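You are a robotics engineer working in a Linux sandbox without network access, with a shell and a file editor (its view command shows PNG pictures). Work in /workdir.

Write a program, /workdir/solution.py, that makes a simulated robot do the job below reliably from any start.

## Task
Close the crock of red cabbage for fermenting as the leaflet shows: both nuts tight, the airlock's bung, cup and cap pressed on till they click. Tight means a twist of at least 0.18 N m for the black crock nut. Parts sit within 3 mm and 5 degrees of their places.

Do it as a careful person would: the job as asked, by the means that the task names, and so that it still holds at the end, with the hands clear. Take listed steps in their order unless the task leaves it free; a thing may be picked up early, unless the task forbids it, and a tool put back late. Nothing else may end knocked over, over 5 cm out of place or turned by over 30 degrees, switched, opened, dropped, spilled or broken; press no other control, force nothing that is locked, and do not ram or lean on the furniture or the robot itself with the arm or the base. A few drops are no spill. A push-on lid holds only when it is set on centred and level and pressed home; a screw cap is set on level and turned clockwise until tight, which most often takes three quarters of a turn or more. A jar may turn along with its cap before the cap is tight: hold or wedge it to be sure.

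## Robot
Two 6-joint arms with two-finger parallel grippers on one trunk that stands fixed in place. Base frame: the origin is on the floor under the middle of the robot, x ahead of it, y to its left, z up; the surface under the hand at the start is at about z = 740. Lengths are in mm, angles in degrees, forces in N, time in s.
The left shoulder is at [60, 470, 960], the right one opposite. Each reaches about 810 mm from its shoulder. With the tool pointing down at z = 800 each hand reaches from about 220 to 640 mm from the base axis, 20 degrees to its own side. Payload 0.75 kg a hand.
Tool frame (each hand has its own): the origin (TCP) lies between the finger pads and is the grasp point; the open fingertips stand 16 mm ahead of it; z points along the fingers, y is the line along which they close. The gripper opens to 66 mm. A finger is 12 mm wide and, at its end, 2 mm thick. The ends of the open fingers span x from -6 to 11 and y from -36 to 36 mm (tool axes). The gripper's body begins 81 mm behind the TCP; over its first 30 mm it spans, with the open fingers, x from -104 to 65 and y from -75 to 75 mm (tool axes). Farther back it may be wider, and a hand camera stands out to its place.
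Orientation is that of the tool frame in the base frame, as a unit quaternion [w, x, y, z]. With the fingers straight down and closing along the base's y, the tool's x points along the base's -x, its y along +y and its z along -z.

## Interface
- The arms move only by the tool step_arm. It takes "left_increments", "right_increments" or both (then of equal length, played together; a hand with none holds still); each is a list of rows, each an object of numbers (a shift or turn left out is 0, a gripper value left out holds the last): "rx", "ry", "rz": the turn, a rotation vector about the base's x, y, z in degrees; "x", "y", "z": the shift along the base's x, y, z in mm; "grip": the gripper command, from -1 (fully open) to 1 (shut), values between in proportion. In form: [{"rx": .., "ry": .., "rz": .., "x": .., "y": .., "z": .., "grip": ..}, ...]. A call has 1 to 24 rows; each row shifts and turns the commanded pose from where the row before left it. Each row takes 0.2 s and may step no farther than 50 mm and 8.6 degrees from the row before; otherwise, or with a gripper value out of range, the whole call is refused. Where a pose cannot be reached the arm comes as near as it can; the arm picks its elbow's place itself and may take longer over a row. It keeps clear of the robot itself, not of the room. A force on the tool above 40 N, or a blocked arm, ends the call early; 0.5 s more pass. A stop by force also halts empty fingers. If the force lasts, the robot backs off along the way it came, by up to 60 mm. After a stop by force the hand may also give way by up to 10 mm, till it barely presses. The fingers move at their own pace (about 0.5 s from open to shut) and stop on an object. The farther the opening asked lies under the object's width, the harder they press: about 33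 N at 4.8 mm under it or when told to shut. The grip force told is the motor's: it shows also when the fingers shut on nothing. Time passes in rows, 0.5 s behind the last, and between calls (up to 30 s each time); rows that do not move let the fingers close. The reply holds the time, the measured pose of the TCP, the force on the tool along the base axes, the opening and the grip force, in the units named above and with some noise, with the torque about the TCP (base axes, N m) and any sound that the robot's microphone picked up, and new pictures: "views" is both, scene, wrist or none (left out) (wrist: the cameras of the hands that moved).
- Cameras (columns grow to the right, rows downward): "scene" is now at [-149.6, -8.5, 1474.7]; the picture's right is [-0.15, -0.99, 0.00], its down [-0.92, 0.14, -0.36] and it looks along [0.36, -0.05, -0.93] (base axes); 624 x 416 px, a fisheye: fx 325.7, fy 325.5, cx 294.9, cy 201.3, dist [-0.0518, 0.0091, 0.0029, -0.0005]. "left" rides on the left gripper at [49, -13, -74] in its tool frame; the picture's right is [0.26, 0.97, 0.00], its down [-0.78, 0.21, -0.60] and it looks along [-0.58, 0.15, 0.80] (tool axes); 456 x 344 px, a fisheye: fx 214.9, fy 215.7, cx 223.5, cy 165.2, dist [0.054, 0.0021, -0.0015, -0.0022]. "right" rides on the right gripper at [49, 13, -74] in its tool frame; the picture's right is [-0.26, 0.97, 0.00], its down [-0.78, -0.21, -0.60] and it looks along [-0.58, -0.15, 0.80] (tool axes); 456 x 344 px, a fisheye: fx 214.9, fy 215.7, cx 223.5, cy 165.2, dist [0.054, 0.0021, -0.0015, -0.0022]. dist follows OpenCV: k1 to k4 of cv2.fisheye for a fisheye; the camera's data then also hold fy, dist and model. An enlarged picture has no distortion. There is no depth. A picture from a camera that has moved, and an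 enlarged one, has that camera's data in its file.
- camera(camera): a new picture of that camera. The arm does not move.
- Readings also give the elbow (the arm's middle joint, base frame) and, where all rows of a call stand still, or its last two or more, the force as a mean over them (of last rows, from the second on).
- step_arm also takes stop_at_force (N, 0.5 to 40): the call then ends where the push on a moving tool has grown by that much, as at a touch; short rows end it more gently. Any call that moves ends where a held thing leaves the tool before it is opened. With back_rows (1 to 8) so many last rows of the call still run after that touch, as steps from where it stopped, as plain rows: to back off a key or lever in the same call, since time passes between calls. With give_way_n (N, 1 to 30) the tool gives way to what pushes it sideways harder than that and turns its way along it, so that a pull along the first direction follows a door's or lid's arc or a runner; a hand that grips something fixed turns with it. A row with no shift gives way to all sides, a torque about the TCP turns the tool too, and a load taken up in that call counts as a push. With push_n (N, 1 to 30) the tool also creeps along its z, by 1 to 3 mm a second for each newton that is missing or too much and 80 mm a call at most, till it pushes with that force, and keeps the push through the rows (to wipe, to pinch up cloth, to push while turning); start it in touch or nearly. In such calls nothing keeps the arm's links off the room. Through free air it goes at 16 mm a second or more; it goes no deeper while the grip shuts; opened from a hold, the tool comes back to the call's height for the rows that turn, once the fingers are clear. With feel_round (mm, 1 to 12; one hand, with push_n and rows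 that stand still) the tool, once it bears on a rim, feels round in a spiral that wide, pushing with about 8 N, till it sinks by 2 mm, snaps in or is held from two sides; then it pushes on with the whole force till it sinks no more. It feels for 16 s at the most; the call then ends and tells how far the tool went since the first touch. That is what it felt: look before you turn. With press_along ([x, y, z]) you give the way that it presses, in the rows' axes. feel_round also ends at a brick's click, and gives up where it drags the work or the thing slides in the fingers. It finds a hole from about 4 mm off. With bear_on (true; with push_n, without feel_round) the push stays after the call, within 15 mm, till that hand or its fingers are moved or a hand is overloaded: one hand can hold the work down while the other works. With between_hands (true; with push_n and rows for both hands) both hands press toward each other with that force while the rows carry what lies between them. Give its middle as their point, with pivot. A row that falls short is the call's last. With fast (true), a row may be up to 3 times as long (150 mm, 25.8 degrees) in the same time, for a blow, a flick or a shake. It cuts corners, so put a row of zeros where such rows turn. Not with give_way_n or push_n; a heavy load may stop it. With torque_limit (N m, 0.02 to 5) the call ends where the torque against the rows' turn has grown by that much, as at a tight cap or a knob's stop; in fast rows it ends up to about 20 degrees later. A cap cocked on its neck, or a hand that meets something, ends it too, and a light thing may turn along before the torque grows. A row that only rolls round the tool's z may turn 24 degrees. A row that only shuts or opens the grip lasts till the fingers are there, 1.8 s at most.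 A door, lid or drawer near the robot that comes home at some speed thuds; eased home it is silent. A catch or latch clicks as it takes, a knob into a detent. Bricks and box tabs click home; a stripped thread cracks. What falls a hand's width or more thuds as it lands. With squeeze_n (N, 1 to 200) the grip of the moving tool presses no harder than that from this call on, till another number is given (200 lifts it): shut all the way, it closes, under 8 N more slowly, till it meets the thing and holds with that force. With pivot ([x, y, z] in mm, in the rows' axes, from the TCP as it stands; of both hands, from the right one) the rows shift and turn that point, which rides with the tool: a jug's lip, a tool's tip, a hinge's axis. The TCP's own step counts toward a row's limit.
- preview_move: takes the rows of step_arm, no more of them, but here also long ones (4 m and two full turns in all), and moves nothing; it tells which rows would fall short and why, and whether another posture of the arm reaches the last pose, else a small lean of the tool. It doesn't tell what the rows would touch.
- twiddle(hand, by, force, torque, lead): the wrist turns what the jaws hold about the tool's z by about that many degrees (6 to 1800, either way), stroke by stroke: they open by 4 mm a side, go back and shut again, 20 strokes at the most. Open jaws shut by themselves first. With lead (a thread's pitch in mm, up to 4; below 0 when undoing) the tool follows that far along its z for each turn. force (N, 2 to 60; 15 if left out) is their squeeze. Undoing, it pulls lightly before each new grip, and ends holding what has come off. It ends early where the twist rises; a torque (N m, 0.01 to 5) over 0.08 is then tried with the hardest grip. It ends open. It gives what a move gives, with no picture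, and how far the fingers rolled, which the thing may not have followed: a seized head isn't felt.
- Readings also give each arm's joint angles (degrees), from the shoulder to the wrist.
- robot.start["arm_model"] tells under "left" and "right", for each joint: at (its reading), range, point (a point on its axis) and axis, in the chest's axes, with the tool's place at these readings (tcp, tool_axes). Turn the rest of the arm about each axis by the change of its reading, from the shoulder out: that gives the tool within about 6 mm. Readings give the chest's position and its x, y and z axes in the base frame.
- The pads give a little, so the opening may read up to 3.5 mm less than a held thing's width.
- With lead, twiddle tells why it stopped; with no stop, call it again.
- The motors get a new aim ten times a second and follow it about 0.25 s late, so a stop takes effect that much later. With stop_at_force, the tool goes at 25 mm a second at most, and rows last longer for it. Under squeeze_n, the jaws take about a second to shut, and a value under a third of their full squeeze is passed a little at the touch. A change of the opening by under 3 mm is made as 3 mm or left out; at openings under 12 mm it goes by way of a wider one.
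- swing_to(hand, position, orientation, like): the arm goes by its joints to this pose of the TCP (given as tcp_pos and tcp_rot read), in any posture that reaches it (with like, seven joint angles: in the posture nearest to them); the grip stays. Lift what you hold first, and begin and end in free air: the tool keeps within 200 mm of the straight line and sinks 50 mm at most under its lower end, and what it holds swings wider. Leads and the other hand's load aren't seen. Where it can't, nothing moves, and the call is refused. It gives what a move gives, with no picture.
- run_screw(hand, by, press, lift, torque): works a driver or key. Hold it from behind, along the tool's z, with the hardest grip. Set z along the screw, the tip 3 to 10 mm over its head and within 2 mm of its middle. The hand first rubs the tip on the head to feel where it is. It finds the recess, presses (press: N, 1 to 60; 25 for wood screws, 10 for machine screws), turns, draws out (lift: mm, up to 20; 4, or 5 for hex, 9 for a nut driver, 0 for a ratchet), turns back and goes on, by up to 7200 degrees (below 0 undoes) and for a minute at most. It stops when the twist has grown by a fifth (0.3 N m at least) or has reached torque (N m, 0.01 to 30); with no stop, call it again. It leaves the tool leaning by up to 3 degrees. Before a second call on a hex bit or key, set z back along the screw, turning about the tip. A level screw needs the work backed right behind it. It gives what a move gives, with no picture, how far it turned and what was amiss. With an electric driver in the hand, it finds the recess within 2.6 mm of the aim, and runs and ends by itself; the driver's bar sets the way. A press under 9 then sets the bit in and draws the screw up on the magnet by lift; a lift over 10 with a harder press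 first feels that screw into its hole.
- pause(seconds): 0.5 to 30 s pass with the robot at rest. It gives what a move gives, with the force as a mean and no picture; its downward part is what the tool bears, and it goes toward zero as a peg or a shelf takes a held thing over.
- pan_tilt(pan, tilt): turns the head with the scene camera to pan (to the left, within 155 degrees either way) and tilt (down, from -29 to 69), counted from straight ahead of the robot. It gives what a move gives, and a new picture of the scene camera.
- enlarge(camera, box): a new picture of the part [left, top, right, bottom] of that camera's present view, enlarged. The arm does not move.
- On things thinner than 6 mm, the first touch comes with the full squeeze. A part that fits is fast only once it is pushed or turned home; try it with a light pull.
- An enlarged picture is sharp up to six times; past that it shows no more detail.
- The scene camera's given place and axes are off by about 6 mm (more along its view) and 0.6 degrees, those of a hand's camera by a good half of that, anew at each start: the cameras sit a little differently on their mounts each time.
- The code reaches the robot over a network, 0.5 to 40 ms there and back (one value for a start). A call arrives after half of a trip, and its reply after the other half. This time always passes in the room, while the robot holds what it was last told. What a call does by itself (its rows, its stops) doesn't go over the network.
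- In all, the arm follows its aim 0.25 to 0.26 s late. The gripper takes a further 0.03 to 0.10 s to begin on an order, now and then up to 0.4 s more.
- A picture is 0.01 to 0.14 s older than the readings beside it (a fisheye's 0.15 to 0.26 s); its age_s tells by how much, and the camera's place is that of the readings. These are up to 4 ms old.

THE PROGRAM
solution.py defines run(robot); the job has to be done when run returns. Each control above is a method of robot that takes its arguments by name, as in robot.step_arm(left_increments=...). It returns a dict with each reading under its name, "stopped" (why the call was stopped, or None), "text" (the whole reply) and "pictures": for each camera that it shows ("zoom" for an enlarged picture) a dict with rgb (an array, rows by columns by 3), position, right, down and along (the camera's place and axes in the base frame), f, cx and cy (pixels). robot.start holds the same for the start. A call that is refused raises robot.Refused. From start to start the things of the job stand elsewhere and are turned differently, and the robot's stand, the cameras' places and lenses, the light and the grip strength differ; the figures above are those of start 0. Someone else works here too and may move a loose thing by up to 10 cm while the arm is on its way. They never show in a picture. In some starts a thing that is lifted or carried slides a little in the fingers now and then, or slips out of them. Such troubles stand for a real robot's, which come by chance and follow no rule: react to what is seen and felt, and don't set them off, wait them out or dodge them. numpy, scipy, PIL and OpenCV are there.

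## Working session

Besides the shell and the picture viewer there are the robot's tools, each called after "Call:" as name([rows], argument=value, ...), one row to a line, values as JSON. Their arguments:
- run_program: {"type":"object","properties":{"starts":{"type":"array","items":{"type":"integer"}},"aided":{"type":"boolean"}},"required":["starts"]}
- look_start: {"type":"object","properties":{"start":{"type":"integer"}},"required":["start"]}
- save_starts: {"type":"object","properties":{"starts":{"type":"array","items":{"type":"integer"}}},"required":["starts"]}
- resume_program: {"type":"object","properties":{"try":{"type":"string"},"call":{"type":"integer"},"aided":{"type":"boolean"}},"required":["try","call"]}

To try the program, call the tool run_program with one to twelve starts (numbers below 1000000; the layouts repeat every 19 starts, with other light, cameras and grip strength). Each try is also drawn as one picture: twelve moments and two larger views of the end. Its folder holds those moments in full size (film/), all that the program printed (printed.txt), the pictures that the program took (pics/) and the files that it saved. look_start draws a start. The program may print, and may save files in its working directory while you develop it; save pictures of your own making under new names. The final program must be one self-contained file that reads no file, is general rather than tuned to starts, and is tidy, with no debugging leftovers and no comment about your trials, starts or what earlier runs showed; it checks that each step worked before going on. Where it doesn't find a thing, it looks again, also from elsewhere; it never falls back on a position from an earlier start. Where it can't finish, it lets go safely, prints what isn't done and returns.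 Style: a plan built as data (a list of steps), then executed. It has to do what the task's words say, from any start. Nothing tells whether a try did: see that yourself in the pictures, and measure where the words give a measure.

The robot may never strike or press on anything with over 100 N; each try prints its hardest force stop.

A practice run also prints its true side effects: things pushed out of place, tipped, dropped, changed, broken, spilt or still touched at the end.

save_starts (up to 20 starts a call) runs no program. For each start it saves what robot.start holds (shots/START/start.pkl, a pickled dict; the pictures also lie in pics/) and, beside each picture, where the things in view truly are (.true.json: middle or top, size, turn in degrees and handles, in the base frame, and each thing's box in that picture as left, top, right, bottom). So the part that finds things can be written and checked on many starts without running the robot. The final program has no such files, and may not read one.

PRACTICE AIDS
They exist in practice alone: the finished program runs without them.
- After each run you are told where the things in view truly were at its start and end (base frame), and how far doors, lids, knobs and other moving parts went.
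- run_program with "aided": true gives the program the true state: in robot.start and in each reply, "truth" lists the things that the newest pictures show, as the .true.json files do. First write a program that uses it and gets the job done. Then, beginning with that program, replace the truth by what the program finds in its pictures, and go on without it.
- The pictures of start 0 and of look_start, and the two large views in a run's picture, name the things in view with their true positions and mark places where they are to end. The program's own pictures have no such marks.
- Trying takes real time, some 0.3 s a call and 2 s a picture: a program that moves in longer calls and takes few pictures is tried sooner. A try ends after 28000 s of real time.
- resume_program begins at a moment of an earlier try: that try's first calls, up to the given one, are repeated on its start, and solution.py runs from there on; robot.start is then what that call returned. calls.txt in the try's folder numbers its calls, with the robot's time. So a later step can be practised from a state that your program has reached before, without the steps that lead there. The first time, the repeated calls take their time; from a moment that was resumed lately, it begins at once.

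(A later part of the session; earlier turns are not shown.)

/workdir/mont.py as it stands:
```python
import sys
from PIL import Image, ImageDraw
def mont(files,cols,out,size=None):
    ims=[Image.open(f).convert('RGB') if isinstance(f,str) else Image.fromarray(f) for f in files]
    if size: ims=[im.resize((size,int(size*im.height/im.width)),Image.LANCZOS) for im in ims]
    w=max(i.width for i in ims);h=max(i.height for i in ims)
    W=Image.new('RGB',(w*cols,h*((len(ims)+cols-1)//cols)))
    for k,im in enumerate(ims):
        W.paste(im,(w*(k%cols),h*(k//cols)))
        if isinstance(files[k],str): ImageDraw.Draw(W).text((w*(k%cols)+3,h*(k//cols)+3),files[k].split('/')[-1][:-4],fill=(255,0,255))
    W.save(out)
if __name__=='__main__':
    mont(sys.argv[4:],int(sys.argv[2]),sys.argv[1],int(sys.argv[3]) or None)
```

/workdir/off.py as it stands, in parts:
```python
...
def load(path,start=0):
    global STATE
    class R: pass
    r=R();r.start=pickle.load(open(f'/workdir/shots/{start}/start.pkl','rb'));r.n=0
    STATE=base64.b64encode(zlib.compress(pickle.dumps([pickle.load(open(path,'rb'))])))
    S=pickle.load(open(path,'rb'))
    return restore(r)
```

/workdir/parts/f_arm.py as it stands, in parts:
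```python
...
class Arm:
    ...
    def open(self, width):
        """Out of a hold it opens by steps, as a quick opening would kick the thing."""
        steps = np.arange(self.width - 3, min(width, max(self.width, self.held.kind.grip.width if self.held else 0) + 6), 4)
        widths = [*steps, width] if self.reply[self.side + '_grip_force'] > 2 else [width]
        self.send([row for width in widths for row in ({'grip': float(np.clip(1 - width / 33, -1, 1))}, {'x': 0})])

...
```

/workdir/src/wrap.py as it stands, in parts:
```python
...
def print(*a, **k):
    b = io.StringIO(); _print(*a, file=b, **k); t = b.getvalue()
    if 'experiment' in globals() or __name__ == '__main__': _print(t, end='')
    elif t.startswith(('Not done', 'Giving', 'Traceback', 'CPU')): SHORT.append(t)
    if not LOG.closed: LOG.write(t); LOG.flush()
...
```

```bash
cd /workdir && python3 mont.py tmp/m.png 3 520 runs/050_start1034/v0390_right.jpg runs/050_start1034/v0393_right.jpg runs/050_start1034/v0409_right.jpg runs/050_start1034/v0384_scene.jpg runs/050_start1034/v0452_right.jpg runs/050_start1034/v0492_right.jpg; cat lg.py | head -40; cat src/wrap.py
```

```text
import pickle,sys,numpy as np
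np.set_printoptions(precision=1,suppress=True,linewidth=220,sign=' ')
d,side,a,b=sys.argv[1],sys.argv[2],int(sys.argv[3]),int(sys.argv[4])
L=pickle.load(open(f'runs/{d}/log.pkl','rb'))
for n,name,k,r in L:
    if a<=n<=b and side+'_tcp_pos' in r and name not in('enlarge',):
        rows=k.get(side+'_increments') or []
        inc=np.sum([[x.get(c,0) for c in('x','y','z','rx','ry','rz')] for x in rows] or [[0]*6],0)
        q=np.delete(r[side+'_joint angles'],2)
        print(n,name[:4],len(rows),'inc',inc,'p',np.array(r[side+'_tcp_pos']),'q',q,'F',np.array(r[side+'_force']),'w',r[side+'_gripper_width'],*([np.round(r[side+'_ft_torque'],2).tolist()] if len(sys.argv)>5 else []))


# ======================= development only
import pickle, base64, zlib, time, traceback
np.set_printoptions(precision=2, suppress=True, linewidth=200)
import builtins, io
_print, LOG, SHORT = builtins.print, open('dev.txt', 'w'), []
def print(*a, **k):
    b = io.StringIO(); _print(*a, file=b, **k); t = b.getvalue()
    if 'experiment' in globals() or __name__ == '__main__': _print(t, end='')
    elif t.startswith(('Not done', 'Giving', 'Traceback', 'CPU')): SHORT.append(t)
    if not LOG.closed: LOG.write(t); LOG.flush()
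class Spy:
    def __init__(s, robot):
        s.r, s.start, s.Refused, s.n, s.truth, s.log, s.where, s.busy = robot, robot.start, robot.Refused, CALL0, {}, [], {}, ''
    def __getattr__(s, name):
        if name.startswith('__'): raise AttributeError(name)
        def call(**k):
            if name != 'enlarge': flush()
            r = getattr(s.r, name)(**k); s.n += 1
            for t in r.get('truth') or []: s.truth[(t['name'], t['centre'][1] > 1e9)] = (s.n, t)
            if r.get('truth'): s.last_truth = r['truth']
            for t in r.get('truth') or []:
                nm = t['name'].split()[-1]
                if nm != 'nut' and 'yaw' in t:
                    o = s.where.get(nm)
                    if o and nm != getattr(s, 'busy', '') and norm(np.subtract(o[1], t['centre'])) > 3.5: print('   MOVED %s %s -> %s between %d and %d' % (nm, o[1], t['centre'], o[0], s.n))
                    s.where[nm] = (s.n, t['centre'])
            s.log.append((s.n, name, k, {a: b for a, b in r.items() if a != 'pictures'}))
            if name not in ('enlarge', 'camera', 'pan_tilt'):
                extra = [l for l in r['text'].split('\n') if not any(l.startswith(p) for p in ('t:', 'left_', 'right_', 'chest', 'head pan', 'truth', 'left joints allow', 'right joints allow')) and 'stops so far' not in l]
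                if any(e.strip() for e in extra): print('   [%d %s] %s' % (s.n, name, ' | '.join(extra)[:400]))
            return r
        return call
_observe, _picture = Sight.observe, Sight.picture
SHOWN = {'pic': None}
FITS = []
def plain(o):
    if isinstance(o, (Lathe, Block, Placed, Picture)): return {'__c': type(o).__name__, **{k: plain(v.astype(np.uint8) if k == 'rgb' else {} if k == 'slopes' else v) for k, v in o.__dict__.items() if k not in ('shown', 'pixels')}}
    return type(o)(map(plain, o)) if type(o) in (list, tuple) else o
def unplain(o):
    if isinstance(o, dict) and '__c' in o:
        x = object.__new__(globals()[o['__c']]); x.__dict__.update({k: v.astype(np.float32) if k == 'rgb' else unplain(v) for k, v in o.items()})
        if o['__c'] == 'Picture': x.pixels = np.dstack([x.rgb, speckle_of(x.rgb)])
        return x
    return type(o)(map(unplain, o)) if type(o) in (list, tuple) else o
def dumps_fit(args): return pickle.dumps(plain(args))
def flush():
    for S in OPENED:
        if S['tag']:
            cv2.imwrite('v%04d_%s.jpg' % (S['n'], S['cam']), S['im'][..., ::-1], [1, 88])
            if VERBOSE: print('   v%04d %s %s' % (S['n'], S['cam'], ' '.join(S['tag'])))
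    OPENED.clear()
OPENED = []
def picture(self, camera, X, margin=6):
    pic = _picture(self, camera, X, margin)
    if pic is not None: pic.shown = dict(n=self.robot.n, cam=camera, tag=[], im=pic.rgb.astype(np.uint8)); OPENED.append(pic.shown)
    return pic
def observe(self, pic, camera, thing, *a):
    where = thing.seen_from(self.cameras[camera])[0]
    snap = dict(things={t.name: (t.T, getattr(t.parent, 'name', None)) for t in self.known(*[]) + [thing]}, hands={k: (h.read, h.errors, h.load) for k, h in self.hands.items()}, cam=self.cameras[camera].T, widths=dict(self.widths))
    ok = _observe(self, pic, camera, thing, *a)
    if pic is not None and hasattr(pic, 'shown'):
        SHOWN = pic.shown
        fit = self.last_fit
        FITS.append(dict(n=SHOWN['n'], cam=camera, name=thing.name, a=(a[:1] or (None,)) + ([t.name for t in a[1]] if a[1:] else [],), q=fit.quality, S=self.last_S, f=pic.f, c=pic.c, snap=snap))
        if not SHOWN['tag']: cv2.imwrite('p%04d.jpg' % SHOWN['n'], pic.rgb[..., ::-1].astype(np.uint8), [1, 95, cv2.IMWRITE_JPEG_SAMPLING_FACTOR, cv2.IMWRITE_JPEG_SAMPLING_FACTOR_444])
        SHOWN['tag'].append('%s:%.2f' % (thing.name[:3].upper() if a[1:] and len(a[1]) > 1 else thing.name[:3], fit.quality) + ('(%.1f,%.1f)' % (norm(fit.nudge[:3]), norm(fit.nudge[3:])) if fit.quality > GOOD_FIT else ''))
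        if fit.outline is not None:
            at = where @ nudge(fit.nudge); w = fit.outline.match(at, 1.5)[1]
            for p, k in zip(pic.pixel(carry(at, fit.outline.X)), w):
                cv2.circle(SHOWN['im'], (int(p[0] * 16), int(p[1] * 16)), 14, (0, 255, 255) if k > .3 else (255, 0, 255), -1, cv2.LINE_AA, 4)
    return ok
Sight.observe, Sight.picture = observe, picture
def versus(job, *names):
    out = []
    for t in getattr(job.robot, 'last_truth', []):
        k = t['name'].split()[-1]
        ths = [th for th in job.sight.known() if th.name.split()[-1] == k and (not names or th.name in names)]
        if k == 'leaflet': continue
        if not ths:
            if not names: out.append(k + ' UNKNOWN')
            continue
        th = min(ths, key=lambda th: norm(th.centre - t['centre']))
        if names and k == 'nut' and norm(th.centre - t['centre']) > 40: continue
        out.append('%s %s t%.0f/%.0f' % (k, (th.centre - t['centre']).round(0).astype(int).tolist(), th.tilt, t['tilt']) + (' @%s %s' % (t['centre'], t['foot_top_z']) if names else ''))
    if out: print('   vs truth:', '; '.join(out))
def traced(cls, name, after=None):
    old = getattr(cls, name)
    def new(self, *a, **k):
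        print('>> %d %s %s' % (self.robot.n, name, ' '.join(getattr(x, 'name', None) or getattr(x, 'side', None) or getattr(x, 'thing', '') for x in a if isinstance(x, (Thing, Arm, Step)))))
        if name in SAVE_AT: save(self, a, name); self.robot.where.pop(self.robot.busy, 0); self.robot.busy = a[0].thing
        try: return old(self, *a, **k)
        finally:
            flush()
            if after: after(self, *a)
    setattr(cls, name, new)
def state(job):
    fr = [{k: v for k, v in f.__dict__.items() if k in ('local', 'errors', 'read', 'load', 'known', 'index')} for f in job.sight.belief.frames]
    F = job.sight.belief.frames
    return dict(n=job.robot.n, P=job.sight.belief.P, fr=fr, par=[F.index(f.parent) if getattr(f, 'parent', None) is not None else None for f in F],
                table=job.sight.table, mounts=job.sight.mounts, widths=job.sight.widths,
                lenses={c: {**{k: v for k, v in l.items() if k != 'rgb'}, 'shape': np.shape(l['rgb'])} for c, l in job.sight.lenses.items()},
                arms={s: dict(aim=a.aim, droop=a.droop, held=a.held and a.held.name) for s, a in job.arms.items()},
                job={k: v for k, v in job.__dict__.items() if k not in ('robot', 'sight', 'things', 'arms', 'winder')})
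def save(job, a, name):
    pickle.dump(state(job), open('state_%04d_%s.pkl' % (job.robot.n, name), 'wb'))
def restore(robot):
    SS = pickle.loads(zlib.decompress(base64.b64decode(STATE)))
    if 'left_tcp_pos' not in robot.start: robot.start = {k: v for k, v in robot.pause(seconds=.5).items() if k != 'pictures'}
    S = min(SS, key=lambda S: sum(norm(S['fr'][i]['read'][:3, 3] - robot.start[s + '_tcp_pos']) for i, s in ((0, 'left'), (2, 'right'))))
    robot.n += S['n']
    robot.start = {**robot.start, 'pictures': {c: {**l, 'rgb': np.zeros(l['shape'], np.uint8)} for c, l in S['lenses'].items()}}
    job = Job(robot); W = job.sight; F = W.belief.frames
    W.belief.P, W.table, W.mounts, W.widths = S['P'], S['table'], S['mounts'], S['widths']
    for f, d, p in zip(F, S['fr'], S['par']):
        f.__dict__.update(d)
        if isinstance(f, HandFrame): f.absorb(0)
        else: f.parent = None if p is None else F[p]
    for s, a in job.arms.items():
        d = S['arms'][s]; a.aim, a.held = d['aim'], d['held'] and job.things[d['held']]; a.droop = d.get('droop', a.droop)
    job.__dict__.update(S['job'])
    return job
SAVE_AT = ('carry_out',)
traced(Job, 'survey', lambda job, *a: VERBOSE and versus(job))
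traced(Job, 'pick', lambda job, arm, thing, *a: versus(job, thing.name))
for name in ('check', 'leave'): traced(Job, name, lambda job, arm, step, *a: versus(job, step.thing, step.onto))
for name in ('carry_out', 'set_down', 'recover', 'calibrate', 'tamp'): traced(Job, name)
traced(Job, 'withdraw', lambda job: (job.survey(), save(job, 0, 'end')))
_run = run
def run(robot):
    spy = Spy(robot)
    try: (experiment if 'experiment' in globals() else _run)(spy)
    except Exception: print(traceback.format_exc()[-1200:])
    flush(); pickle.dump(FITS, open('fits.pkl', 'wb')); print('CPU %.0f s' % time.process_time()); LOG.close(); _print(''.join(SHORT)[-500:]); pickle.dump(spy.log, open('log.pkl', 'wb'))
```

View /workdir/tmp/m.png

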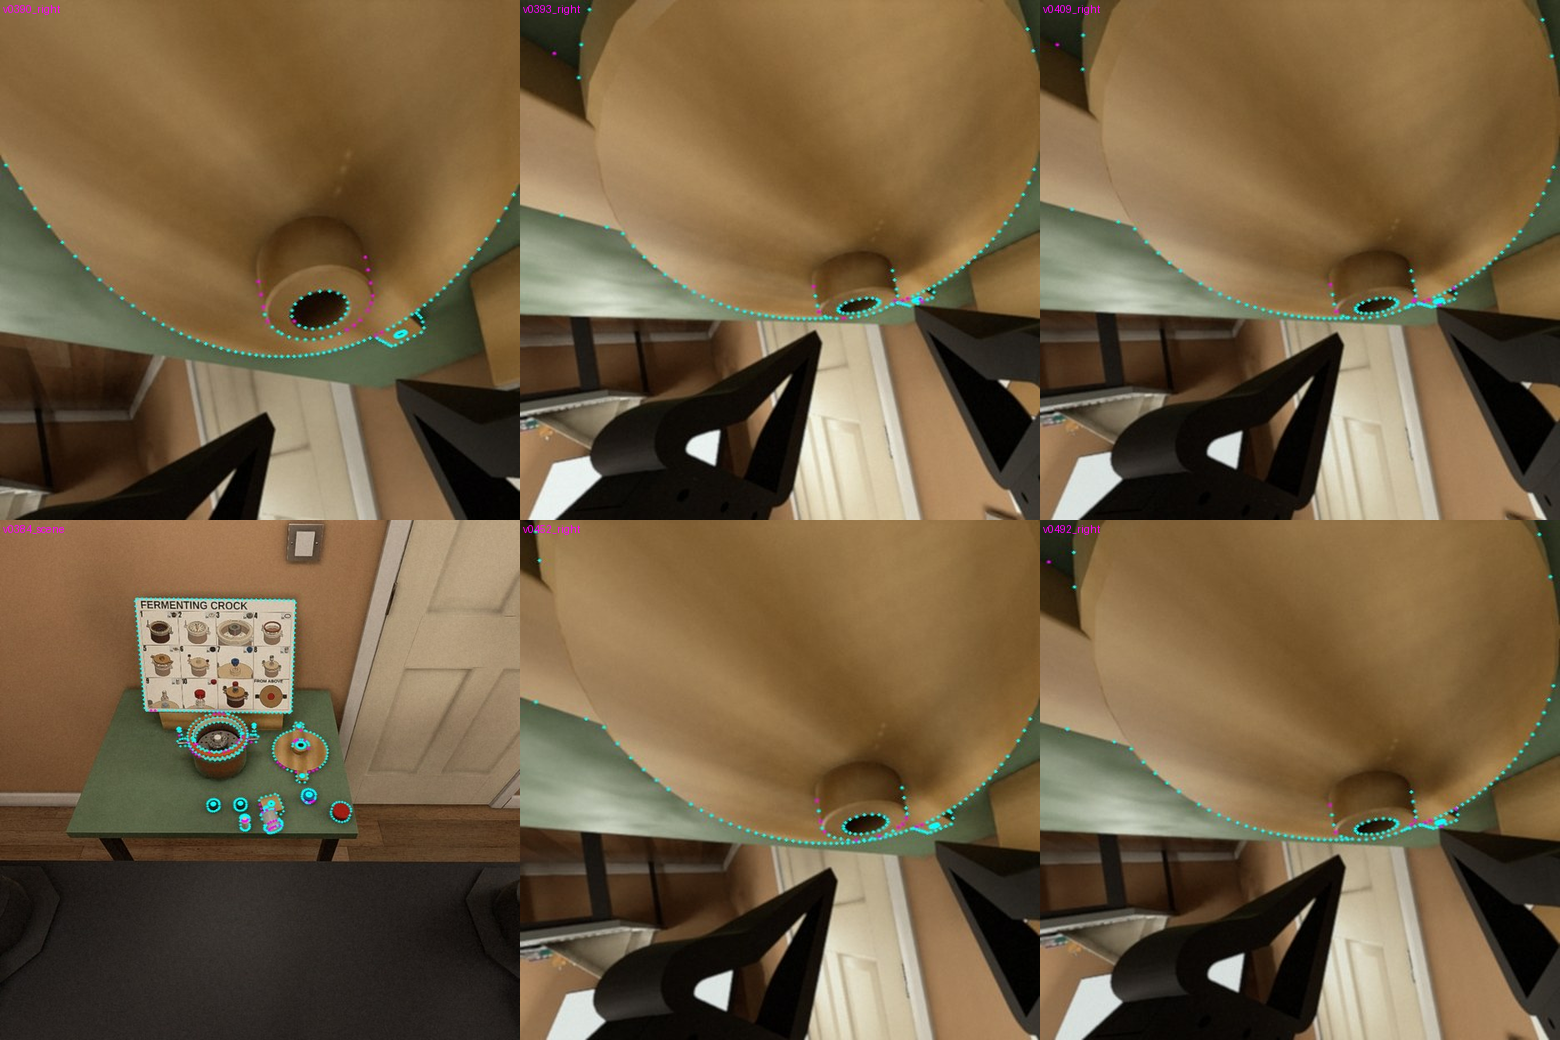

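```bash
cd /workdir && python3 lg.py 050_start1034 right 386 420 | cut -c1-230; ls runs/050_start1034/film
```

```text
386 step 2 inc [ 0  0  0  0  0  0] p [ 264.9 -490.  1080.8] q [ -4.7 -35.7 118.2  -0.9  87.4  -4.4] F [ 0.2  0.1 -0.8] w 59.6
387 swin 0 inc [ 0  0  0  0  0  0] p [ 264.9 -490.  1080.8] q [ -4.7 -35.7 118.2  -0.9  87.4  -4.4] F [ 1.1 -0.1 -0.9] w 59.6
388 step 24 inc [ 295.4  332.1 -154.9  -21.   -37.7  -24.1] p [ 557.5 -162.3  919.8] q [ 46.7  47.3  56.  -50.5  77.8  89.1] F [ -8.7 -10.1   0.4] w 59.6
389 step 12 inc [-10.3  51.2 -96.    1.4  -6.3   1.5] p [ 547.5 -110.6  823.5] q [ 51.8  61.2  50.8 -57.3  73.5 104.2] F [-4.6 -5.4  3.6] w 59.6
391 step 3 inc [ 0.8  5.8 -1.8  0.5 -0.4  0.4] p [ 547.8 -106.3  821.1] q [ 52.1  61.9  49.8 -57.3  73.3 104.1] F [ -9.9 -12.4   3.4] w 59.6
392 step 7 inc [  0.3   1.2 -25.3   0.1  -0.2   0.1] p [ 547.6 -104.7  795.3] q [ 52.2  65.1  48.6 -58.1  72.1 106. ] F [ -9.3 -12.4   4.5] w 59.6
394 step 1 inc [ 0.7 -0.5 -6.   0.  -0.  -0. ] p [ 548.  -104.5  790.7] q [ 52.2  65.5  48.6 -58.3  71.7 106.6] F [-5.4 -6.6  4.2] w 59.6
395 step 1 inc [ 0.2 -0.4 -5.9 -0.1  0.   0. ] p [ 547.4 -105.5  783.9] q [ 52.2  66.3  48.6 -58.4  71.5 107. ] F [ -8.3 -10.7   3.6] w 59.6
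396 step 1 inc [ 0.6  0.2 -5.8  0.1 -0.1  0.1] p [ 547.5 -105.   777.5] q [ 52.2  67.2  47.9 -58.5  71.4 107.3] F [-10.1 -11.8   3.9] w 59.6
397 step 1 inc [ 1.8  1.5  3.6  0.6 -0.4  0. ] p [ 549.  -102.8  778.2] q [ 52.2  67.4  47.4 -58.6  71.1 107.3] F [-7.2 -8.8  2.4] w 59.6
398 step 1 inc [ 1.3  0.7  5.2  0.3 -0.3 -0.2] p [ 549.3 -102.9  778.2] q [ 52.2  67.4  47.4 -58.6  71.  107.4] F [-2.7 -2.9  1.1] w 59.6
399 step 1 inc [ 1.2  0.9  6.   0.3 -0.3 -0.2] p [ 549.7 -102.8  778.9] q [ 52.2  67.4  47.4 -58.8  71.  107.5] F [-3.2 -3.7 -1.7] w 59.6
400 step 1 inc [ 1.1  0.9  5.8  0.5 -0.3 -0.2] p [ 550.7 -104.   779.1] q [ 52.   67.4  47.4 -58.8  71.  107.5] F [ 3.8  7.  -4.9] w 59.6
401 step 1 inc [ 0.4  1.6  5.5  0.4 -0.2 -0.1] p [ 550.6 -103.5  779.6] q [ 52.   67.4  47.2 -58.6  71.1 107.1] F [-0.7 -1.8 -3.4] w 59.6
402 step 1 inc [ 0.4  1.2  5.3  0.4 -0.3 -0.2] p [ 552.5 -101.8  786.2] q [ 52.   67.4  46.  -58.5  71.8 106.7] F [-0.7 -1.2 -4.7] w 59.6
403 step 1 inc [-0.6  0.4  4.9  0.   0.2 -0.2] p [ 552.2 -101.8  789.3] q [ 52.   67.4  45.2 -58.   72.6 106.1] F [-1.5 -2.7 -4.9] w 59.6
404 step 1 inc [-0.5  0.3  4.7 -0.3  0.2 -0. ] p [ 553.3 -100.6  795.3] q [ 52.   66.8  45.2 -58.   72.7 106.1] F [10.5 12.4 -6.1] w 59.6
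405 step 1 inc [-2.1 -1.6 -1.8 -1.1  0.9 -0.1] p [ 550.7 -101.8  796. ] q [ 52.2  66.8  45.  -57.5  73.6 104.7] F [ 5.8  6.4 -5.5] w 59.6
406 step 1 inc [-0.5 -0.9 -1.  -0.5  0.4 -0.1] p [ 550.  -102.6  796. ] q [ 52.2  66.8  45.  -57.3  74.  104.1] F [ 1.8  1.8 -3.7] w 59.6
407 step 1 inc [-0.1 -0.4 -1.3 -0.2  0.2 -0.1] p [ 549.8 -102.8  796. ] q [ 52.2  66.7  45.  -57.3  74.  104.1] F [ 4.8  4.8 -4.5] w 59.6
408 step 1 inc [-0.1 -0.4 -1.7 -0.2  0.2 -0. ] p [ 549.5 -103.3  796.6] q [ 52.2  66.7  45.  -57.2  74.3 103.7] F [ 2.5  1.8 -2.1] w 59.6
410 step 1 inc [-0.3 -1.5 -0.1 -0.4  0.4 -0.1] p [ 549.6 -102.8  800.1] q [ 52.2  66.7  44.1 -56.9  75.  103. ] F [ 2.9  2.9 -1.1] w 59.6
411 step 1 inc [-0.8 -1.2 -0.3 -0.5  0.5 -0. ] p [ 548.5 -103.4  799.1] q [ 52.2  66.7  44.3 -56.6  75.1 102.2] F [-0.8 -0.7 -2. ] w 59.6
412 step 1 inc [-0.1 -0.9 -0.  -0.1  0.1 -0.1] p [ 548.2 -104.3  799.3] q [ 52.2  66.7  44.2 -56.6  75.4 102.2] F [-5.2 -5.9 -0.6] w 59.6
413 step 1 inc [ 0.1 -0.3 -0.  -0.1  0.1  0. ] p [ 548.3 -104.3  799.6] q [ 52.2  66.7  44.2 -56.6  75.4 102.2] F [-5.1 -5.8 -1.7] w 59.6
414 step 1 inc [-0.  -0.3 -0.  -0.1  0.1  0. ] p [ 548.3 -104.3  800. ] q [ 52.2  66.7  44.2 -56.6  75.5 102.2] F [ 1.4  1.3 -1.4] w 59.6
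415 step 1 inc [-0.  -0.3  0.  -0.1  0.1  0. ] p [ 548.3 -104.4  800. ] q [ 52.2  66.7  44.2 -56.6  75.5 102.2] F [ 3.8  4.7 -2.2] w 59.6
416 step 1 inc [-0.  -0.3  0.  -0.1  0.1  0. ] p [ 548.4 -105.   799.8] q [ 52.1  66.7  44.1 -56.4  75.6 101.2] F [-6.8 -8.  -0.3] w 59.6
417 step 4 inc [ 0  0  0  0  0  0] p [ 549.  -105.7  802.2] q [ 52.   66.7  43.7 -56.3  76.  101.2] F [ 6.1  9.1 -2.5] w 0.0
418 step 0 inc [ 0  0  0  0  0  0] p [ 549.1 -105.8  802.1] q [ 52.   66.7  43.7 -56.3  75.9 101.2] F [ 2.9  5.  -1.9] w 0.0
419 step 8 inc [ 0  0  0  0  0  0] p [ 549.3 -105.8  802.4] q [ 52.   66.7  43.7 -56.3  75.9 101.2] F [-0.6 -0.7 -0.3] w 8.0
420 step 9 inc [-0.8 -0.9 57.6  0.4 -0.2  0.1] p [ 549.3 -105.5  847.6] q [ 52.   61.5  45.  -55.5  77.9  97.7] F [11.5 14.7 -5.1] w 8.0
00_0s.png
01_30s.png
02_55s.png
03_95s.png
04_141s.png
05_204s.png
06_259s.png
07_359s.png
08_506s.png
09_675s.png
10_750s.png
11_853s.png
```

```bash
cd /workdir && python3 -c "
import pickle
s=pickle.load(open('shots/1034/start.pkl','rb'))
for side in ('left','right'):
    m=s['arm_model'][side]
    for j in (m['joints'] if isinstance(m,dict) and 'joints' in m else m): print(j)
"; grep -h "joints allow" -r runs/050_start1034/*.txt | head -3; python3 - <<'E'
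import pickle,glob,numpy as np
mx=[]
for f in sorted(glob.glob('runs/04[57]_*/log.pkl')+glob.glob('runs/050_*/log.pkl')):
    L=pickle.load(open(f,'rb'))
    Q=np.array([np.delete(r[s+'_joint angles'],2) for n,name,k,r in L for s in('left','right') if s+'_joint angles' in r])
    print(f[5:18],Q.min(0),Q.max(0))
E
```

```text
045_start1001 [ -6.7 -35.5  55.4   0.   85.1  -6.6] [ 55.5  33.8 120.    1.4 102.6  55.3]
045_start1004 [ -6.6 -35.5  63.1  -0.1  85.2  -6.6] [ 61.   20.6 119.9   1.3  97.2  60.9]
045_start1006 [ -6.7 -35.5  74.5   0.   85.1  -6.7] [ 51.6  15.2 120.    1.3  91.3  51.5]
045_start1013 [ -6.6 -35.5  72.3  -0.1  85.   -6.7] [ 53.3  23.5 119.9   1.2 100.9  53.2]
045_start1023 [ -7.  -35.5  69.8  -0.1  85.1  -7. ] [ 53.6  25.1 120.    1.5  92.6  53.4]
045_start1042 [ -6.8 -35.6  62.5  -0.1  85.1  -6.8] [ 53.1  23.  120.1   1.3  95.5  53. ]
045_start16/l [ -6.6 -35.5  74.5  -0.1  82.4  -6.4] [ 51.9  17.8 119.9   1.1  89.5  51.7]
045_start18/l [ -6.8 -35.4  66.9   0.   85.3  -6.8] [ 53.   22.4 119.9   1.4  91.8  52.9]
047_start1003 [  -7.   -38.4   39.6  -54.3   26.2 -147.8] [ 74.1  52.4 124.3  45.8 104.2 122.9]
047_start1004 [  -6.8  -38.2   43.6  -67.6   25.1 -151. ] [ 68.6  59.1 130.4  61.2  98.6 106.6]
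047_start1007 [ -7.7 -38.1  37.6 -64.3  24.8 -76.1] [ 64.9  57.1 121.1  56.5 108.2 145.7]
047_start1012 [  -8.5  -38.    39.7  -83.4   16.2 -126.1] [ 65.1  64.2 130.6  58.8 114.3 134.8]
047_start1013 [  -8.4  -38.7   43.6  -56.2   26.8 -146.4] [ 67.6  55.9 133.   48.7 100.9 112.9]
047_start1018 [  -7.7  -39.5   41.7  -55.2   25.1 -134.5] [ 69.1  54.7 123.3  50.5 103.1 140.5]
047_start1020 [ -8.4 -38.6  43.3 -60.   22.3 -71.6] [ 69.   59.  131.8  18.3 102.3 122.8]
047_start1021 [  -8.6  -37.3   40.5  -42.4   30.5 -144.4] [ 70.8  64.1 139.   49.5 101.6  99. ]
047_start1022 [  -7.6  -38.3   42.3  -53.8   26.3 -148. ] [ 72.6  52.8 121.9  44.  103.3 122.4]
047_start1024 [  -7.   -38.7   42.7  -61.3   22.8 -143.2] [ 67.5  55.8 127.7  62.7 100.4 116.8]
047_start1025 [  -7.9  -38.3   39.3  -69.2   29.4 -131.7] [ 64.3  54.7 126.1  53.3 119.1 137.3]
047_start1026 [  -6.9  -38.3   42.1  -63.2   24.9 -141.4] [ 65.5  56.  123.3  51.3 113.2 142.5]
050_start1027 [  -8.4  -37.6   37.2  -55.2   21.8 -153.4] [ 72.9  56.5 124.3  79.9 108.3 131.3]
050_start1028 [ -8.  -37.6  41.4 -58.8  24.  -93.6] [ 60.7  66.  125.3  57.3 102.  128.1]
050_start1029 [  -6.8  -37.6   40.2  -59.5   23.2 -147.4] [ 68.1  53.  135.   44.  104.6 116. ]
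050_start1030 [  -9.4  -39.1   39.6  -64.2   21.6 -120.3] [ 68.2  57.8 123.2  81.8 103.1 120.9]
050_start1031 [  -8.8  -38.2   37.9  -83.    28.  -124.7] [ 67.   61.4 128.4  48.8 108.3 127.8]
050_start1032 [  -9.4  -39.8   45.2  -63.8   24.3 -146.8] [ 68.9  58.1 133.3  63.9  99.9 114.9]
050_start1033 [  -8.3  -39.    42.1  -63.4   24.3 -134.5] [ 64.9  58.  122.5  47.4 101.6 149.3]
050_start1034 [ -7.3 -38.1  36.4 -59.   26.7 -92.3] [ 65.   67.4 128.5  27.5 105.6 107.9]Traceback (most recent call last):
  File "<string>", line 3, in <module>
    s=pickle.load(open('shots/1034/start.pkl','rb'))
                  ~~~~^^^^^^^^^^^^^^^^^^^^^^^^^^^^^
FileNotFoundError: [Errno 2] No such file or directory: 'shots/1034/start.pkl'
```

```bash
cd /workdir && cat parts/d_belief.py parts/g_wind.py parts/z_run.py
```

```text
# ---------------------------------------------------------------- What is believed, and how surely

class Belief:
    """The joint covariance of all frames' errors. Each frame takes up its own corrections."""

    def __init__(self):
        self.P, self.frames = np.zeros((0, 0)), []

    def enter(self, frame, sigma):
        frame.belief, frame.index = self, len(self.P) + np.arange(len(sigma))
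        self.P = np.pad(self.P, (0, len(sigma)))
        self.P[frame.index, frame.index] = np.square(sigma)
        self.frames.append(frame)

    def fade(self, index, kept, added):
        self.P[index] *= kept
        self.P[:, index] *= kept
        self.P[np.ix_(index, index)] += added

    def correct(self, H, S, y, info):
        """Takes in that H x, of covariance S, is best put at y, given news of the weight `info`."""
        cross = self.P @ H.T
        step = cross @ np.linalg.solve(S, y)
        self.P -= cross @ info @ np.linalg.solve(np.eye(6) + S @ info, cross.T)
        self.P = (self.P + self.P.T) / 2
        for frame in self.frames:
            frame.absorb(step[frame.index])


class Frame:
    """A pose on a parent frame, or in the room."""

    def __init__(self, belief, local, sigma, parent=None):
        self.local, self.parent = local, parent
        belief.enter(self, sigma)

    @property
    def T(self):
        return self.local if self.parent is None else self.parent.T @ self.local

    def absorb(self, step):
        self.local = self.local @ nudge(step)

    def jacobian(self):
        J = np.zeros((6, len(self.belief.P)))
        J[:, self.index] = np.eye(6)
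        return J if self.parent is None else J + passed_on(self.local) @ self.parent.jacobian()

    def seen_from(self, other):
        """This frame's pose in the other, and how that hangs on the errors."""
        if other is None:
            return self.T, self.jacobian()
        local = inv(other.T) @ self.T
        return local, self.jacobian() - passed_on(local) @ other.jacobian()

    def attach(self, parent):
        self.local, J = self.seen_from(parent)
        self.parent, P = parent, self.belief.P
        P[self.index] = J @ P
        P[:, self.index] = P @ J.T

    def spin(self, yaw):
        """Turns the frame about its own z axis, along with its errors."""
        self.local, P = self.local @ turn('z', yaw), self.belief.P
        P[self.index] = passed_on(turn('z', yaw)) @ P[self.index]
        P[:, self.index] = P[:, self.index] @ passed_on(turn('z', yaw)).T

    def doubt(self, sigma):
        """The covariance, in this frame's axes, of shifts and turns with these spreads about the base's axes."""
        R = np.kron(np.eye(2), self.T[:3, :3])
        return R.T @ np.diag(np.square(sigma)) @ R

    def loosen(self, sigma):
        self.belief.fade(self.index, 1, self.doubt(sigma))

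    def put(self, local, sigma, parent=None):
        self.local, self.parent = local, parent
        self.belief.fade(self.index, 0, self.doubt(sigma))


class HandFrame:
    """Where a hand truly is, given its readings."""
    SPREAD = np.r_[1, 1, 1, 3, 3, 4,                # the joints' offsets
                   0, 0.2, 0.3, 1, 1, 0,            # their sag, for each N m
                   [0.004] * 6,                     # the scale of their readings
                   1.5, 1.5, 1.5, 0.2, 0.2, 0.2,    # the place of the shoulder
                   0.8, 0.8, 0.8, 0.2, 0.2, 0.2]    # a rest that changes along the way
    MIDDLE = np.array([0, 30, 70, 0, 60, 0])

    def __init__(self, belief, side, read):
        self.side, self.read, self.load, self.errors = side, read, 0., np.zeros(30)
        belief.enter(self, self.SPREAD)
        self.absorb(0)

    def chain(self, read):
        q = joints(self.side, read)
        terms = np.array([np.ones(6), weight_torques(links(self.side, q), self.load), q - self.MIDDLE])
        at = shift(*shoulder(self.side))
        base = at @ nudge(self.errors[18:24]) @ inv(at)
        return [base @ T for T in links(self.side, q + (terms * self.errors[:18].reshape(3, 6)).sum(0))], terms

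    def true(self, read):
        return self.chain(read)[0][-1] @ FLANGE @ nudge(self.errors[24:])

    def reading_for(self, T):
        read = T @ inv(self.T) @ self.read
        for _ in range(3):
            read = read @ inv(self.true(read)) @ T
        return read

    def absorb(self, step):
        self.errors = self.errors + step
        self.T = self.true(self.read)

    def take_reading(self, read):
        d = difference(self.read, read)
        kept = np.exp(-(norm(d[:3]) + 3 * norm(d[3:])) / 200)
        self.belief.fade(self.index[24:], kept, np.diag((1 - kept ** 2) * self.SPREAD[24:] ** 2))
        self.read = read
        self.absorb(np.r_[np.zeros(24), (kept - 1) * self.errors[24:]])

    def jacobian(self):
        frames, terms = self.chain(self.read)
        by_joint = np.kron(np.eye(2), self.T[:3, :3].T) @ rates(frames, self.T[:3, 3])
        J = np.zeros((6, len(self.belief.P)))
        J[:, self.index] = np.hstack([by_joint * t for t in terms]
                                     + [passed_on(shift(*-shoulder(self.side)) @ self.T), np.eye(6)])
        return J


class Thing(Frame):
    def __init__(self, belief, name, kind):
        super().__init__(belief, np.eye(4), np.zeros(6))
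        self.name, self.kind, self.known, self.missed = name, kind, False, []
        step = np.clip(max(np.abs(body.v).max() for body in kind.shape) / 16, 4, 20)
        self.cloud = np.concatenate([body.points(step) for body in kind.shape if body.solid])
        self.middle = np.array([0, 0, self.cloud[:, 2].max() / 2])
        self.radius = norm(self.cloud - self.middle, axis=1).max()
        self.overhang = 150 if name == 'leaflet' else 12
        self.lying = next((tilt for tilt in kind.rests if tilt % 180), 0)

    @property
    def root(self):
        """The lowest thing of the stack that it is part of."""
        return self.parent.root if isinstance(self.parent, Thing) else self

    @property
    def stack(self):
        """The thing and all that lies on it, from the bottom up."""
        riders = [frame for frame in self.belief.frames if isinstance(frame, Thing) and frame.parent is self]
        return sorted([self] + [thing for rider in riders for thing in rider.stack], key=lambda thing: thing.T[2, 3])

    def shape(self, company):
        """Its bodies and those of other things, as one. What lies deep inside it has no edges."""
        return self.kind.shape + [Placed(body, T, thing.root is not self or T[2, 3] > self.kind.mark[3] - 20)
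                                  for thing in company if thing is not self
                                  for T in [inv(self.T) @ thing.T] for body in thing.kind.shape]

    @property
    def mark(self):
        """The mark of the topmost thing of its stack that covers it."""
        top = [thing for thing in self.stack if thing.kind.mark[2] >= self.kind.mark[2]][-1]
        return (*top.kind.mark[:3], top.kind.mark[3] + top.T[2, 3] - self.T[2, 3])

    @property
    def centre(self):
        return carry(self.T, self.middle)

    @property
    def tilt(self):
        return angle(self.T[:3, 2], (0, 0, 1))

    def resting(self, xy, tilt=0, yaw=0):
        """Its pose on the table, with its middle over xy."""
        T = turn('z', yaw) @ turn('y', tilt) @ shift(*-self.middle)
        low = min(carry(T, self.cloud)[:, 2].min(), carry(T, [0, 0, 0])[2])
        return shift(*xy[:2], TABLE - low) @ T


# ---------------------------------------------------------------- Turning a nut

class Winder:
    """Turns a nut clockwise in strokes about its stud. The shoulder rests, as it would stick where it turns back."""
    GAP, PITCH, SNUG = 42, 1.0, 0.22
    SHARES = np.linspace(0, 1, 13)

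    def __init__(self, sight, arms, nut, seat):
        self.sight, self.nut, self.seat = sight, nut, seat
        self.home, self.bias, self.share, self.excess = self.place, np.zeros(6), 0, 0
        hand, cloud = Hand(self.GAP), cloud_of(sight.known(nut))
        for self.lean, self.arm in product(range(0, 55, 3), arms):
            self.half = min(75, np.degrees(np.arccos(1 - 14 / max(14, 200 * np.sin(np.radians(self.lean))))))
            middle = self.arm.joints_for(self.hand_at(self.home, 0.7 * self.half, self.lean))
            if middle[2] > 52:
                self.plan(middle[1])
                if np.isfinite(strain(self.path)).all() and min(hand.room(T, cloud) for T in self.poses) > 0:
                    return
        raise Trouble('no hand can turn the ' + nut.name)

    @property
    def place(self):
        return np.r_[self.nut.centre[:2], (self.nut.parent.T @ self.seat)[2, 3] + 14]

    @property
    def gap(self):
        """How far the nut stands over its seat."""
        return self.nut.local[2, 3] - self.seat[2, 3]

    def hand_at(self, place, yaw, lean):
        azimuth = heading(self.home - shoulder(self.arm.side))
        return shift(*place) @ pointing(azimuth + yaw, lean) @ shift(-2.8, 0, -10.5)

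    def plan(self, level):
        """Lays out a stroke with the shoulder at this angle. It draws the nut a little toward where it first was."""
        pull, self.poses = np.clip(0.5 * (self.home - self.place), -1.2, 1.2), []
        for share in self.SHARES:
            at, yaw, lean = self.place + share * pull, self.half * (1 - 2 * share), self.lean
            for _ in range(3):
                a, b = [self.arm.joints_for(self.hand_at(at, yaw, lean + more))[1] for more in (0, 1)]
                lean -= np.clip((a - level) / (b - a), -6, 6)
            self.poses.append(self.hand_at(at, yaw, lean))
        self.path = np.array([self.arm.joints_for(T) for T in self.poses])

    def aims(self, start, end):
        """The commands from one share of the stroke to another."""
        way = np.clip(np.gradient(self.path, axis=0) / 0.15, -1, 1) * (1 if end > start else -1)
        aims = self.path + way * Arm.FRICTION + self.bias
        aims[:, 1] = self.arm.aim[1]
        return list(interp1d(self.SHARES, aims, axis=0)(np.linspace(start, end, int(11.9 * abs(end - start)) + 2)))

    def look(self):
        sight, side = self.sight, self.arm.side
        pic = sight.picture(side, carry(self.nut.T, self.nut.cloud), 45)
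        sight.observe(pic, side, self.nut.root, ON_TABLE, self.nut.root.stack)
        sight.insist(self.nut, sight.observe(pic, side, self.nut, IN_HAND))

    def approach(self):
        arm = self.arm
        arm.open(self.GAP)
        arm.travel(arm.within_reach(shift(z=40) @ self.poses[0]))
        self.look()
        self.plan(self.path[0, 1])
        arm.move(arm.within_reach(shift(z=35) @ self.poses[0]), 4)
        arm.sink(shift(z=14) @ self.poses[0])
        arm.line_up(self.poses[0], 1.5)
        arm.lower(self.poses[0], 5)
        arm.aim_at([arm.aim - [0, 0.6, 0, 0, 0, 0]])

    def grip(self, squeeze):
        """Swings back, and grips the nut where it is now seen."""
        arm = self.arm
        if self.share:
            arm.aim_at(self.aims(self.share, 0), rest=0)
        self.look()
        self.plan(arm.q[1])
        for _ in range(5):
            if norm(arm.miss(self.poses[0])[:3] * [1, 1, 0.4]) < 1:
                break
            arm.aim_at([arm.aim + 0.6 * arm.mend(self.poses[0], True)], rest=0)
        self.bias += arm.aim - self.aims(0, 0)[0]
        arm.shut(squeeze)

    def stroke(self, squeeze, pace, enough):
        """Turns in steps of `pace` degrees. Tells whether the twists beyond a snug one have summed up to enough."""
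        arm, shares = self.arm, np.linspace(0, 1, int(2 * self.half / pace) + 2)
        self.grip(squeeze)
        twists = []
        for start, self.share in zip(shares, shares[1:]):
            arm.aim_at(self.aims(start, self.share)[int(start > 0):], rest=0)
            self.twist = arm.reply[arm.side + '_ft_torque'][2]
            twists.append(self.twist)
            self.excess = max(0, self.excess + self.twist - self.SNUG)
            if self.excess > enough:
                break
        print('  stroke', self.sight.robot.n, 'gap %.1f' % self.gap, 'drift', (self.place - self.home)[:2].round(1), twists, arm.width) #DEV
        arm.open(self.GAP)
        self.nut.absorb(np.r_[0, 0, -self.PITCH * self.share * self.half / 180, 0, 0, 0])
        self.nut.loosen((0, 0, 0.2, 0, 0, 0))
        self.nut.parent.loosen((1.5, 1.5, 0, 0, 0, 1))
        return self.excess > enough

    def run_down(self, gap):
        if not any(self.gap < gap or self.stroke(20, 40, 0.08) for _ in range(int(2000 / self.half))):
            raise Trouble('the %s does not go down its stud' % self.nut.name)

    def tighten(self):
        self.run_down(1.3)
        if not any(self.stroke(200, 8, 0.33) for _ in range(int(500 / self.half))) or self.gap > 1.8:
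            raise Trouble('the %s does not get tight' % self.nut.name)


def run(robot):
    job, to_do = Job(robot), list(PLAN)
    try:
        job.persist(job.begin)
        while to_do:
            job.carry_out(to_do[0])
            to_do.pop(0)
    except Trouble as trouble:
        print('Giving up:', trouble)
    try:
        job.persist(job.withdraw)
    except Trouble:
        print('Not done: take the hands clear')
    for step in to_do:
        print('Not done:', step.action.replace('_', ' '), 'the', step.thing)
```

```bash
cd /workdir && ls shots | head -50 | tr '\n' ' '; python3 -c "
import pickle
s=pickle.load(open('shots/1/start.pkl','rb'))
m=s['arm_model']['right']
print(m)
"; python3 - <<'E'
import pickle
L=pickle.load(open('/workdir/runs/050_start1034/log.pkl','rb'))
for n,name,k,r in L:
    if n in (396,397,400): print(r['text'][:1800])
E
```

```text
0 1 10 1000 1001 1002 1003 1004 1005 1006 1007 1008 1009 1010 1011 1012 1013 1014 1015 1016 1017 1018 1019 11 12 13 14 15 16 17 18 2 3 4 5 6 7 8 9 {'at': [41.23, 10.1, 0.0, 81.15, 0.08, 89.44, 40.97], 'range': [[-175.0, 175.0], [-104.0, 70.0], [0.0, 0.0], [2.0, 178.0], [-175.0, 175.0], [-105.0, 126.0], [-175.0, 175.0]], 'point': [[60.0, -470.0, -48.1], [60.0, -470.0, 0.0], [60.0, -470.0, 0.0], [143.7, -396.7, 284.9], [294.0, -264.9, 280.6], [369.2, -199.0, 278.4], [368.2, -199.7, 173.6]], 'axis': [[0.0, 0.0, 1.0], [-0.6591, 0.752, 0.0], [0.0, 0.0, 0.0], [-0.6591, 0.752, 0.0], [0.7518, 0.659, -0.0218], [-0.6591, 0.752, 0.0014], [-0.0099, -0.0069, -0.9999]], 'slides': [False, False, False, False, False, False, False], 'tcp': [367.3, -200.3, 78.6], 'tool_axes': [[-1.0, -0.0038, 0.0091], [-0.0038, 1.0, -0.0068], [-0.0091, -0.0069, -0.9999]]}
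t: 465.7
left_tcp_pos: [270.3, 488.3, 1081.1]
left_tcp_rot: [0.127, -0.01, 0.992, 0.001]
left_force: [2.3, 0.5, -0.5]
left_ft_torque: [-0.03, -0.03, -0.01]
left_gripper_width: 14.8
left_grip_force: 0.0
left_joint angles: [-6.3, -37.6, 0.0, 119.9, 1.4, 83.3, -5.3]
left_elbow: [-74.9, 454.7, 1233.9]
right_tcp_pos: [547.5, -105.0, 777.5]
right_tcp_rot: [0.438, 0.242, 0.856, -0.129]
right_force: [-10.1, -11.8, 3.9]
right_ft_torque: [-0.14, 0.07, -0.25]
right_gripper_width: 59.6
right_grip_force: 0.0
right_joint angles: [52.2, 67.2, 0.0, 47.9, -58.5, 71.4, 107.3]
right_elbow: [244.0, -233.0, 1021.0]
right joints allow a turn about the tool's z of: [60.0, -280.0]
chest position: [0.1, 0.1, 960.3]
chest axes: [[1.0, 0.0, 0.0], [0.0, 1.0, 0.0], [0.0, 0.0, 1.0]]
head pan, tilt: [-0.1, 48.1]
t: 466.4
left_tcp_pos: [270.3, 488.3, 1081.1]
left_tcp_rot: [0.127, -0.01, 0.992, 0.001]
left_force: [2.6, 0.8, 0.9]
left_ft_torque: [-0.01, 0.0, -0.04]
left_gripper_width: 14.8
left_grip_force: 0.2
left_joint angles: [-6.3, -37.6, 0.0, 119.9, 1.4, 83.3, -5.3]
left_elbow: [-74.9, 454.7, 1233.9]
right_tcp_pos: [549.0, -102.8, 778.2]
right_tcp_rot: [0.439, 0.242, 0.856, -0.124]
right_force: [-7.2, -8.8, 2.4]
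right_ft_torque: [-0.14, 0.06, -0.24]
right_gripper_width: 59.6
right_grip_force: 0.0
right_joint angles: [52.2, 67.4, 0.0, 47.4, -58.6, 71.1, 107.3]
right_elbow: [243.9, -233.1, 1020.2]
right joints allow a turn about the tool's z of: [60.0, -280.0]
chest position: [0.1, 0.1, 960.3]
chest axes: [[1.0, 0.0, 0.0], [0.0, 1.0, 0.0], [0.0, 0.0, 1.0]]
head pan, tilt: [-0.1, 48.1]
t: 468.5
left_tcp_pos: [270.3, 488.3, 1081.2]
left_tcp_rot: [0.127, -0.01, 0.992, 0.001]
left_force: [1.8, 0.3, -0.1]
left_ft_torque: [0.03, -0.04, -0.01]
left_gripper_width: 14.8
left_grip_force: 0.1
left_joint angles: [-6.3, -37.7, 0.0, 119.9, 1.4, 83.3, -5.3]
left_elbow: [-74.9, 454.7, 1233.9]
right_tcp_pos: [550.7, -104.0, 779.1]
right_tcp_rot: [0.441, 0.244, 0.855, -0.124]
right_force: [3.8, 7.0, -4.9]
right_ft_torque: [-0.02, 0.08, -0.11]
right_gripper_width: 59.6
right_grip_force: 0.0
right_joint angles: [52.0, 67.4, 0.0, 47.4, -58.8, 71.0, 107.5]
right_elbow: [244.1, -234.1, 1021.1]
right joints allow a turn about the tool's z of: [60.0, -280.0]
chest position: [0.1, 0.1, 960.3]
chest axes: [[1.0, 0.0, 0.0], [0.0, 1.0, 0.0], [0.0, 0.0, 1.0]]
head pan, tilt: [-0.1, 48.1]
```

```bash
cd /workdir && sed -n 410,475p runs/050_start1028/dev.txt | cut -c1-230
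```

```text
   v0816 left rig:0.76(0.4,0.1)
gripped right nut 28.1 29.9
   v0819 left rig:0.74(1.3,0.2)
   vs truth: nut [-3, 0, 1] t1/1 @[434.0, 131.0, 794.0] [785.0, 804.0]
SLIP right nut at 121 from [431. 132. 898.] now [([412.0, 85.0, 749.0], 180), ([589.0, 290.0, 871.0], 0)]
Trouble: injected slip
>> 822 recover 
>> 827 survey 
   spot scene right nut #0 0.39 merit 0.92 q 0.80 sup 28 [407.  85. 746.] 0
   v0831 scene lea:0.89(7.3,0.0) CRO:0.57(3.4,0.0) cap:0.80(1.9,0.0) bun:0.65(3.8,0.0) flo:0.79(0.6,0.1) cup:0.67(2.2,0.0) hol:0.84(0.8,0.0)
   v0833 scene CRO:0.60(0.8,0.1) cro:0.53(1.9,0.1) pre:0.00 wei:0.00 gas:0.48(2.6,0.3) lid:0.78(0.3,0.1) lef:0.82(1.9,0.0)
   vs truth: crock [-2, 1, 0] t0/0; press [-1, 0, 0] t0/0; weight [1, 1, 0] t0/0; gasket [0, 2, 0] t2/0; lid [-2, 1, 0] t0/0; float [-1, -1, 0] t0/0; nut [-7, 0, 0] t0/180; nut [-3, 1, 0] t0/0; bung [-3, 0, 0] t0/0; cup [-2, -1, 0
>> 833 pick left right nut
   v0840 left rig:0.54(6.3,0.6)
   v0843 left rig:0.40
   v0850 left rig:0.27
gripped right nut 28.8 30.1
   v0854 left rig:0.58(4.0,2.4)
   vs truth: nut [-5, 0, -3] t3/179 @[412.0, 84.0, 792.0] [783.0, 801.0]
>> 857 check left right nut
offset [-0.88  2.47 49.89  0.41  0.57  0.23]
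   v0858 scene rig:0.67(0.8,0.2) CRO:0.60(0.7,0.0)
   v0859 left rig:0.52(0.2,0.2)
   v0860 left CRO:0.49(1.1,0.2)
   vs truth: crock [-2, 1, 0] t0/0 @[582.0, 195.0, 806.0] [740.0, 873.0]; nut [-3, 1, -5] t1/178 @[575.0, 102.0, 922.0] [913.0, 932.0]
>> 861 check left right nut
offset [ 0.48 -1.84 34.53 -0.05  0.17  0.14]
   v0862 scene rig:0.73(0.2,0.2) CRO:0.60(0.3,0.0)
   v0863 left rig:0.54(0.4,0.3)
   v0864 left CRO:0.59(0.4,0.2)
   vs truth: crock [-2, 1, 0] t0/0 @[582.0, 195.0, 806.0] [740.0, 873.0]; nut [-2, 1, -5] t0/178 @[576.0, 98.0, 907.0] [898.0, 917.0]
>> 870 check left right nut
offset [-0.25  0.27 17.78  0.3   0.33 -0.27]
   v0871 scene rig:0.00 CRO:0.61(0.5,0.0)
   v0872 left rig:0.49(0.2,0.2)
   v0873 left CRO:0.60(0.4,0.1)
   vs truth: crock [-2, 1, 0] t0/0 @[582.0, 195.0, 806.0] [740.0, 873.0]; nut [-3, 1, -6] t1/178 @[576.0, 100.0, 891.0] [881.0, 900.0]
>> 881 check left right nut
offset [ 2.43 -1.57  8.77 -0.26 -0.58  0.13]
   v0882 scene rig:0.00 CRO:0.59(0.6,0.0)
   v0883 left rig:0.44(0.6,0.3)
   v0884 left CRO:0.56(0.1,0.1)
   vs truth: crock [-2, 1, 0] t0/0 @[582.0, 195.0, 806.0] [740.0, 873.0]; nut [-2, 1, -6] t1/177 @[578.0, 98.0, 882.0] [872.0, 892.0]
>> 884 leave left right nut
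   [885 step_arm] heard: thud
   v0887 left rig:0.02
laid right nut [-96.42  -2.45 126.79  -0.65   0.16 -24.99] [np.float64(0.016082282474510552), np.float64(0.050915192528614754)]
   v0889 left rig:0.05
   spot scene right nut #0 0.31 merit 0.89 q 0.80 sup 20 [591.  26. 748.] 0
   v0893 scene CRO:0.55(1.1,0.1) cro:0.51(1.1,0.1) pre:0.00 wei:0.00 gas:0.50(3.0,0.2) lid:0.77(0.3,0.1) lef:0.81(1.0,0.1) rig:0.04
   vs truth: crock [-2, 1, 0] t0/0 @[582.0, 195.0, 806.0] [740.0, 873.0]; nut [-2, 1, 0] t0/0 @[592.0, 25.0, 749.0] [740.0, 758.0]
Trouble: the right nut does not sit in its place
>> 895 recover 
>> 897 survey 
   v0898 scene lea:0.89(7.2,0.0) CRO:0.59(3.3,0.0) cap:0.80(1.9,0.0) bun:0.70(3.9,0.0) rig:0.70(1.4,0.1) flo:0.79(0.6,0.1) cup:0.67(2.4,0.0) hol:0.84(0.8,0.0)
   v0899 scene CRO:0.61(0.7,0.0) cro:0.54(1.9,0.1) pre:0.00 wei:0.00 gas:0.51(3.6,0.3) lid:0.79(0.1,0.1) lef:0.81(1.7,0.0)
   vs truth: crock [-2, 1, 0] t0/0; press [-1, 0, 0] t0/0; weight [1, 1, 0] t1/0; gasket [0, 2, 0] t2/0; lid [-2, 0, 0] t0/0; float [-1, -1, 0] t0/0; nut [-3, 1, 0] t0/0; nut [-3, 1, 0] t0/0; bung [-3, 0, 0] t0/0; cup [-2, -1, 0] 
Trouble: no grasp reaches the right nut
>> 899 recover 
>> 901 survey 
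   v0902 scene lea:0.89(7.1,0.0) CRO:0.57(3.6,0.0) cap:0.80(1.9,0.0) bun:0.72(3.9,0.1) rig:0.74(1.0,0.0) flo:0.78(0.7,0.1) cup:0.67(2.4,0.0) hol:0.84(0.8,0.0)
   v0903 scene CRO:0.62(0.9,0.1) cro:0.52(1.7,0.1) pre:0.00 wei:0.00 gas:0.56(5.1,0.3) lid:0.79(0.2,0.0) lef:0.80(2.1,0.0)
   vs truth: crock [-2, 0, 0] t0/0; press [-1, 0, 0] t0/0; weight [1, 0, 0] t1/0; gasket [0, 2, 0] t2/0; lid [-2, 0, 0] t0/0; float [-1, -1, 0] t0/0; nut [-3, 0, 0] t0/0; nut [-3, 1, 0] t0/0; bung [-3, 0, 0] t0/0; cup [-2, -1, 0] 
Trouble: no grasp reaches the right nut
>> 903 recover 
>> 905 survey 
```

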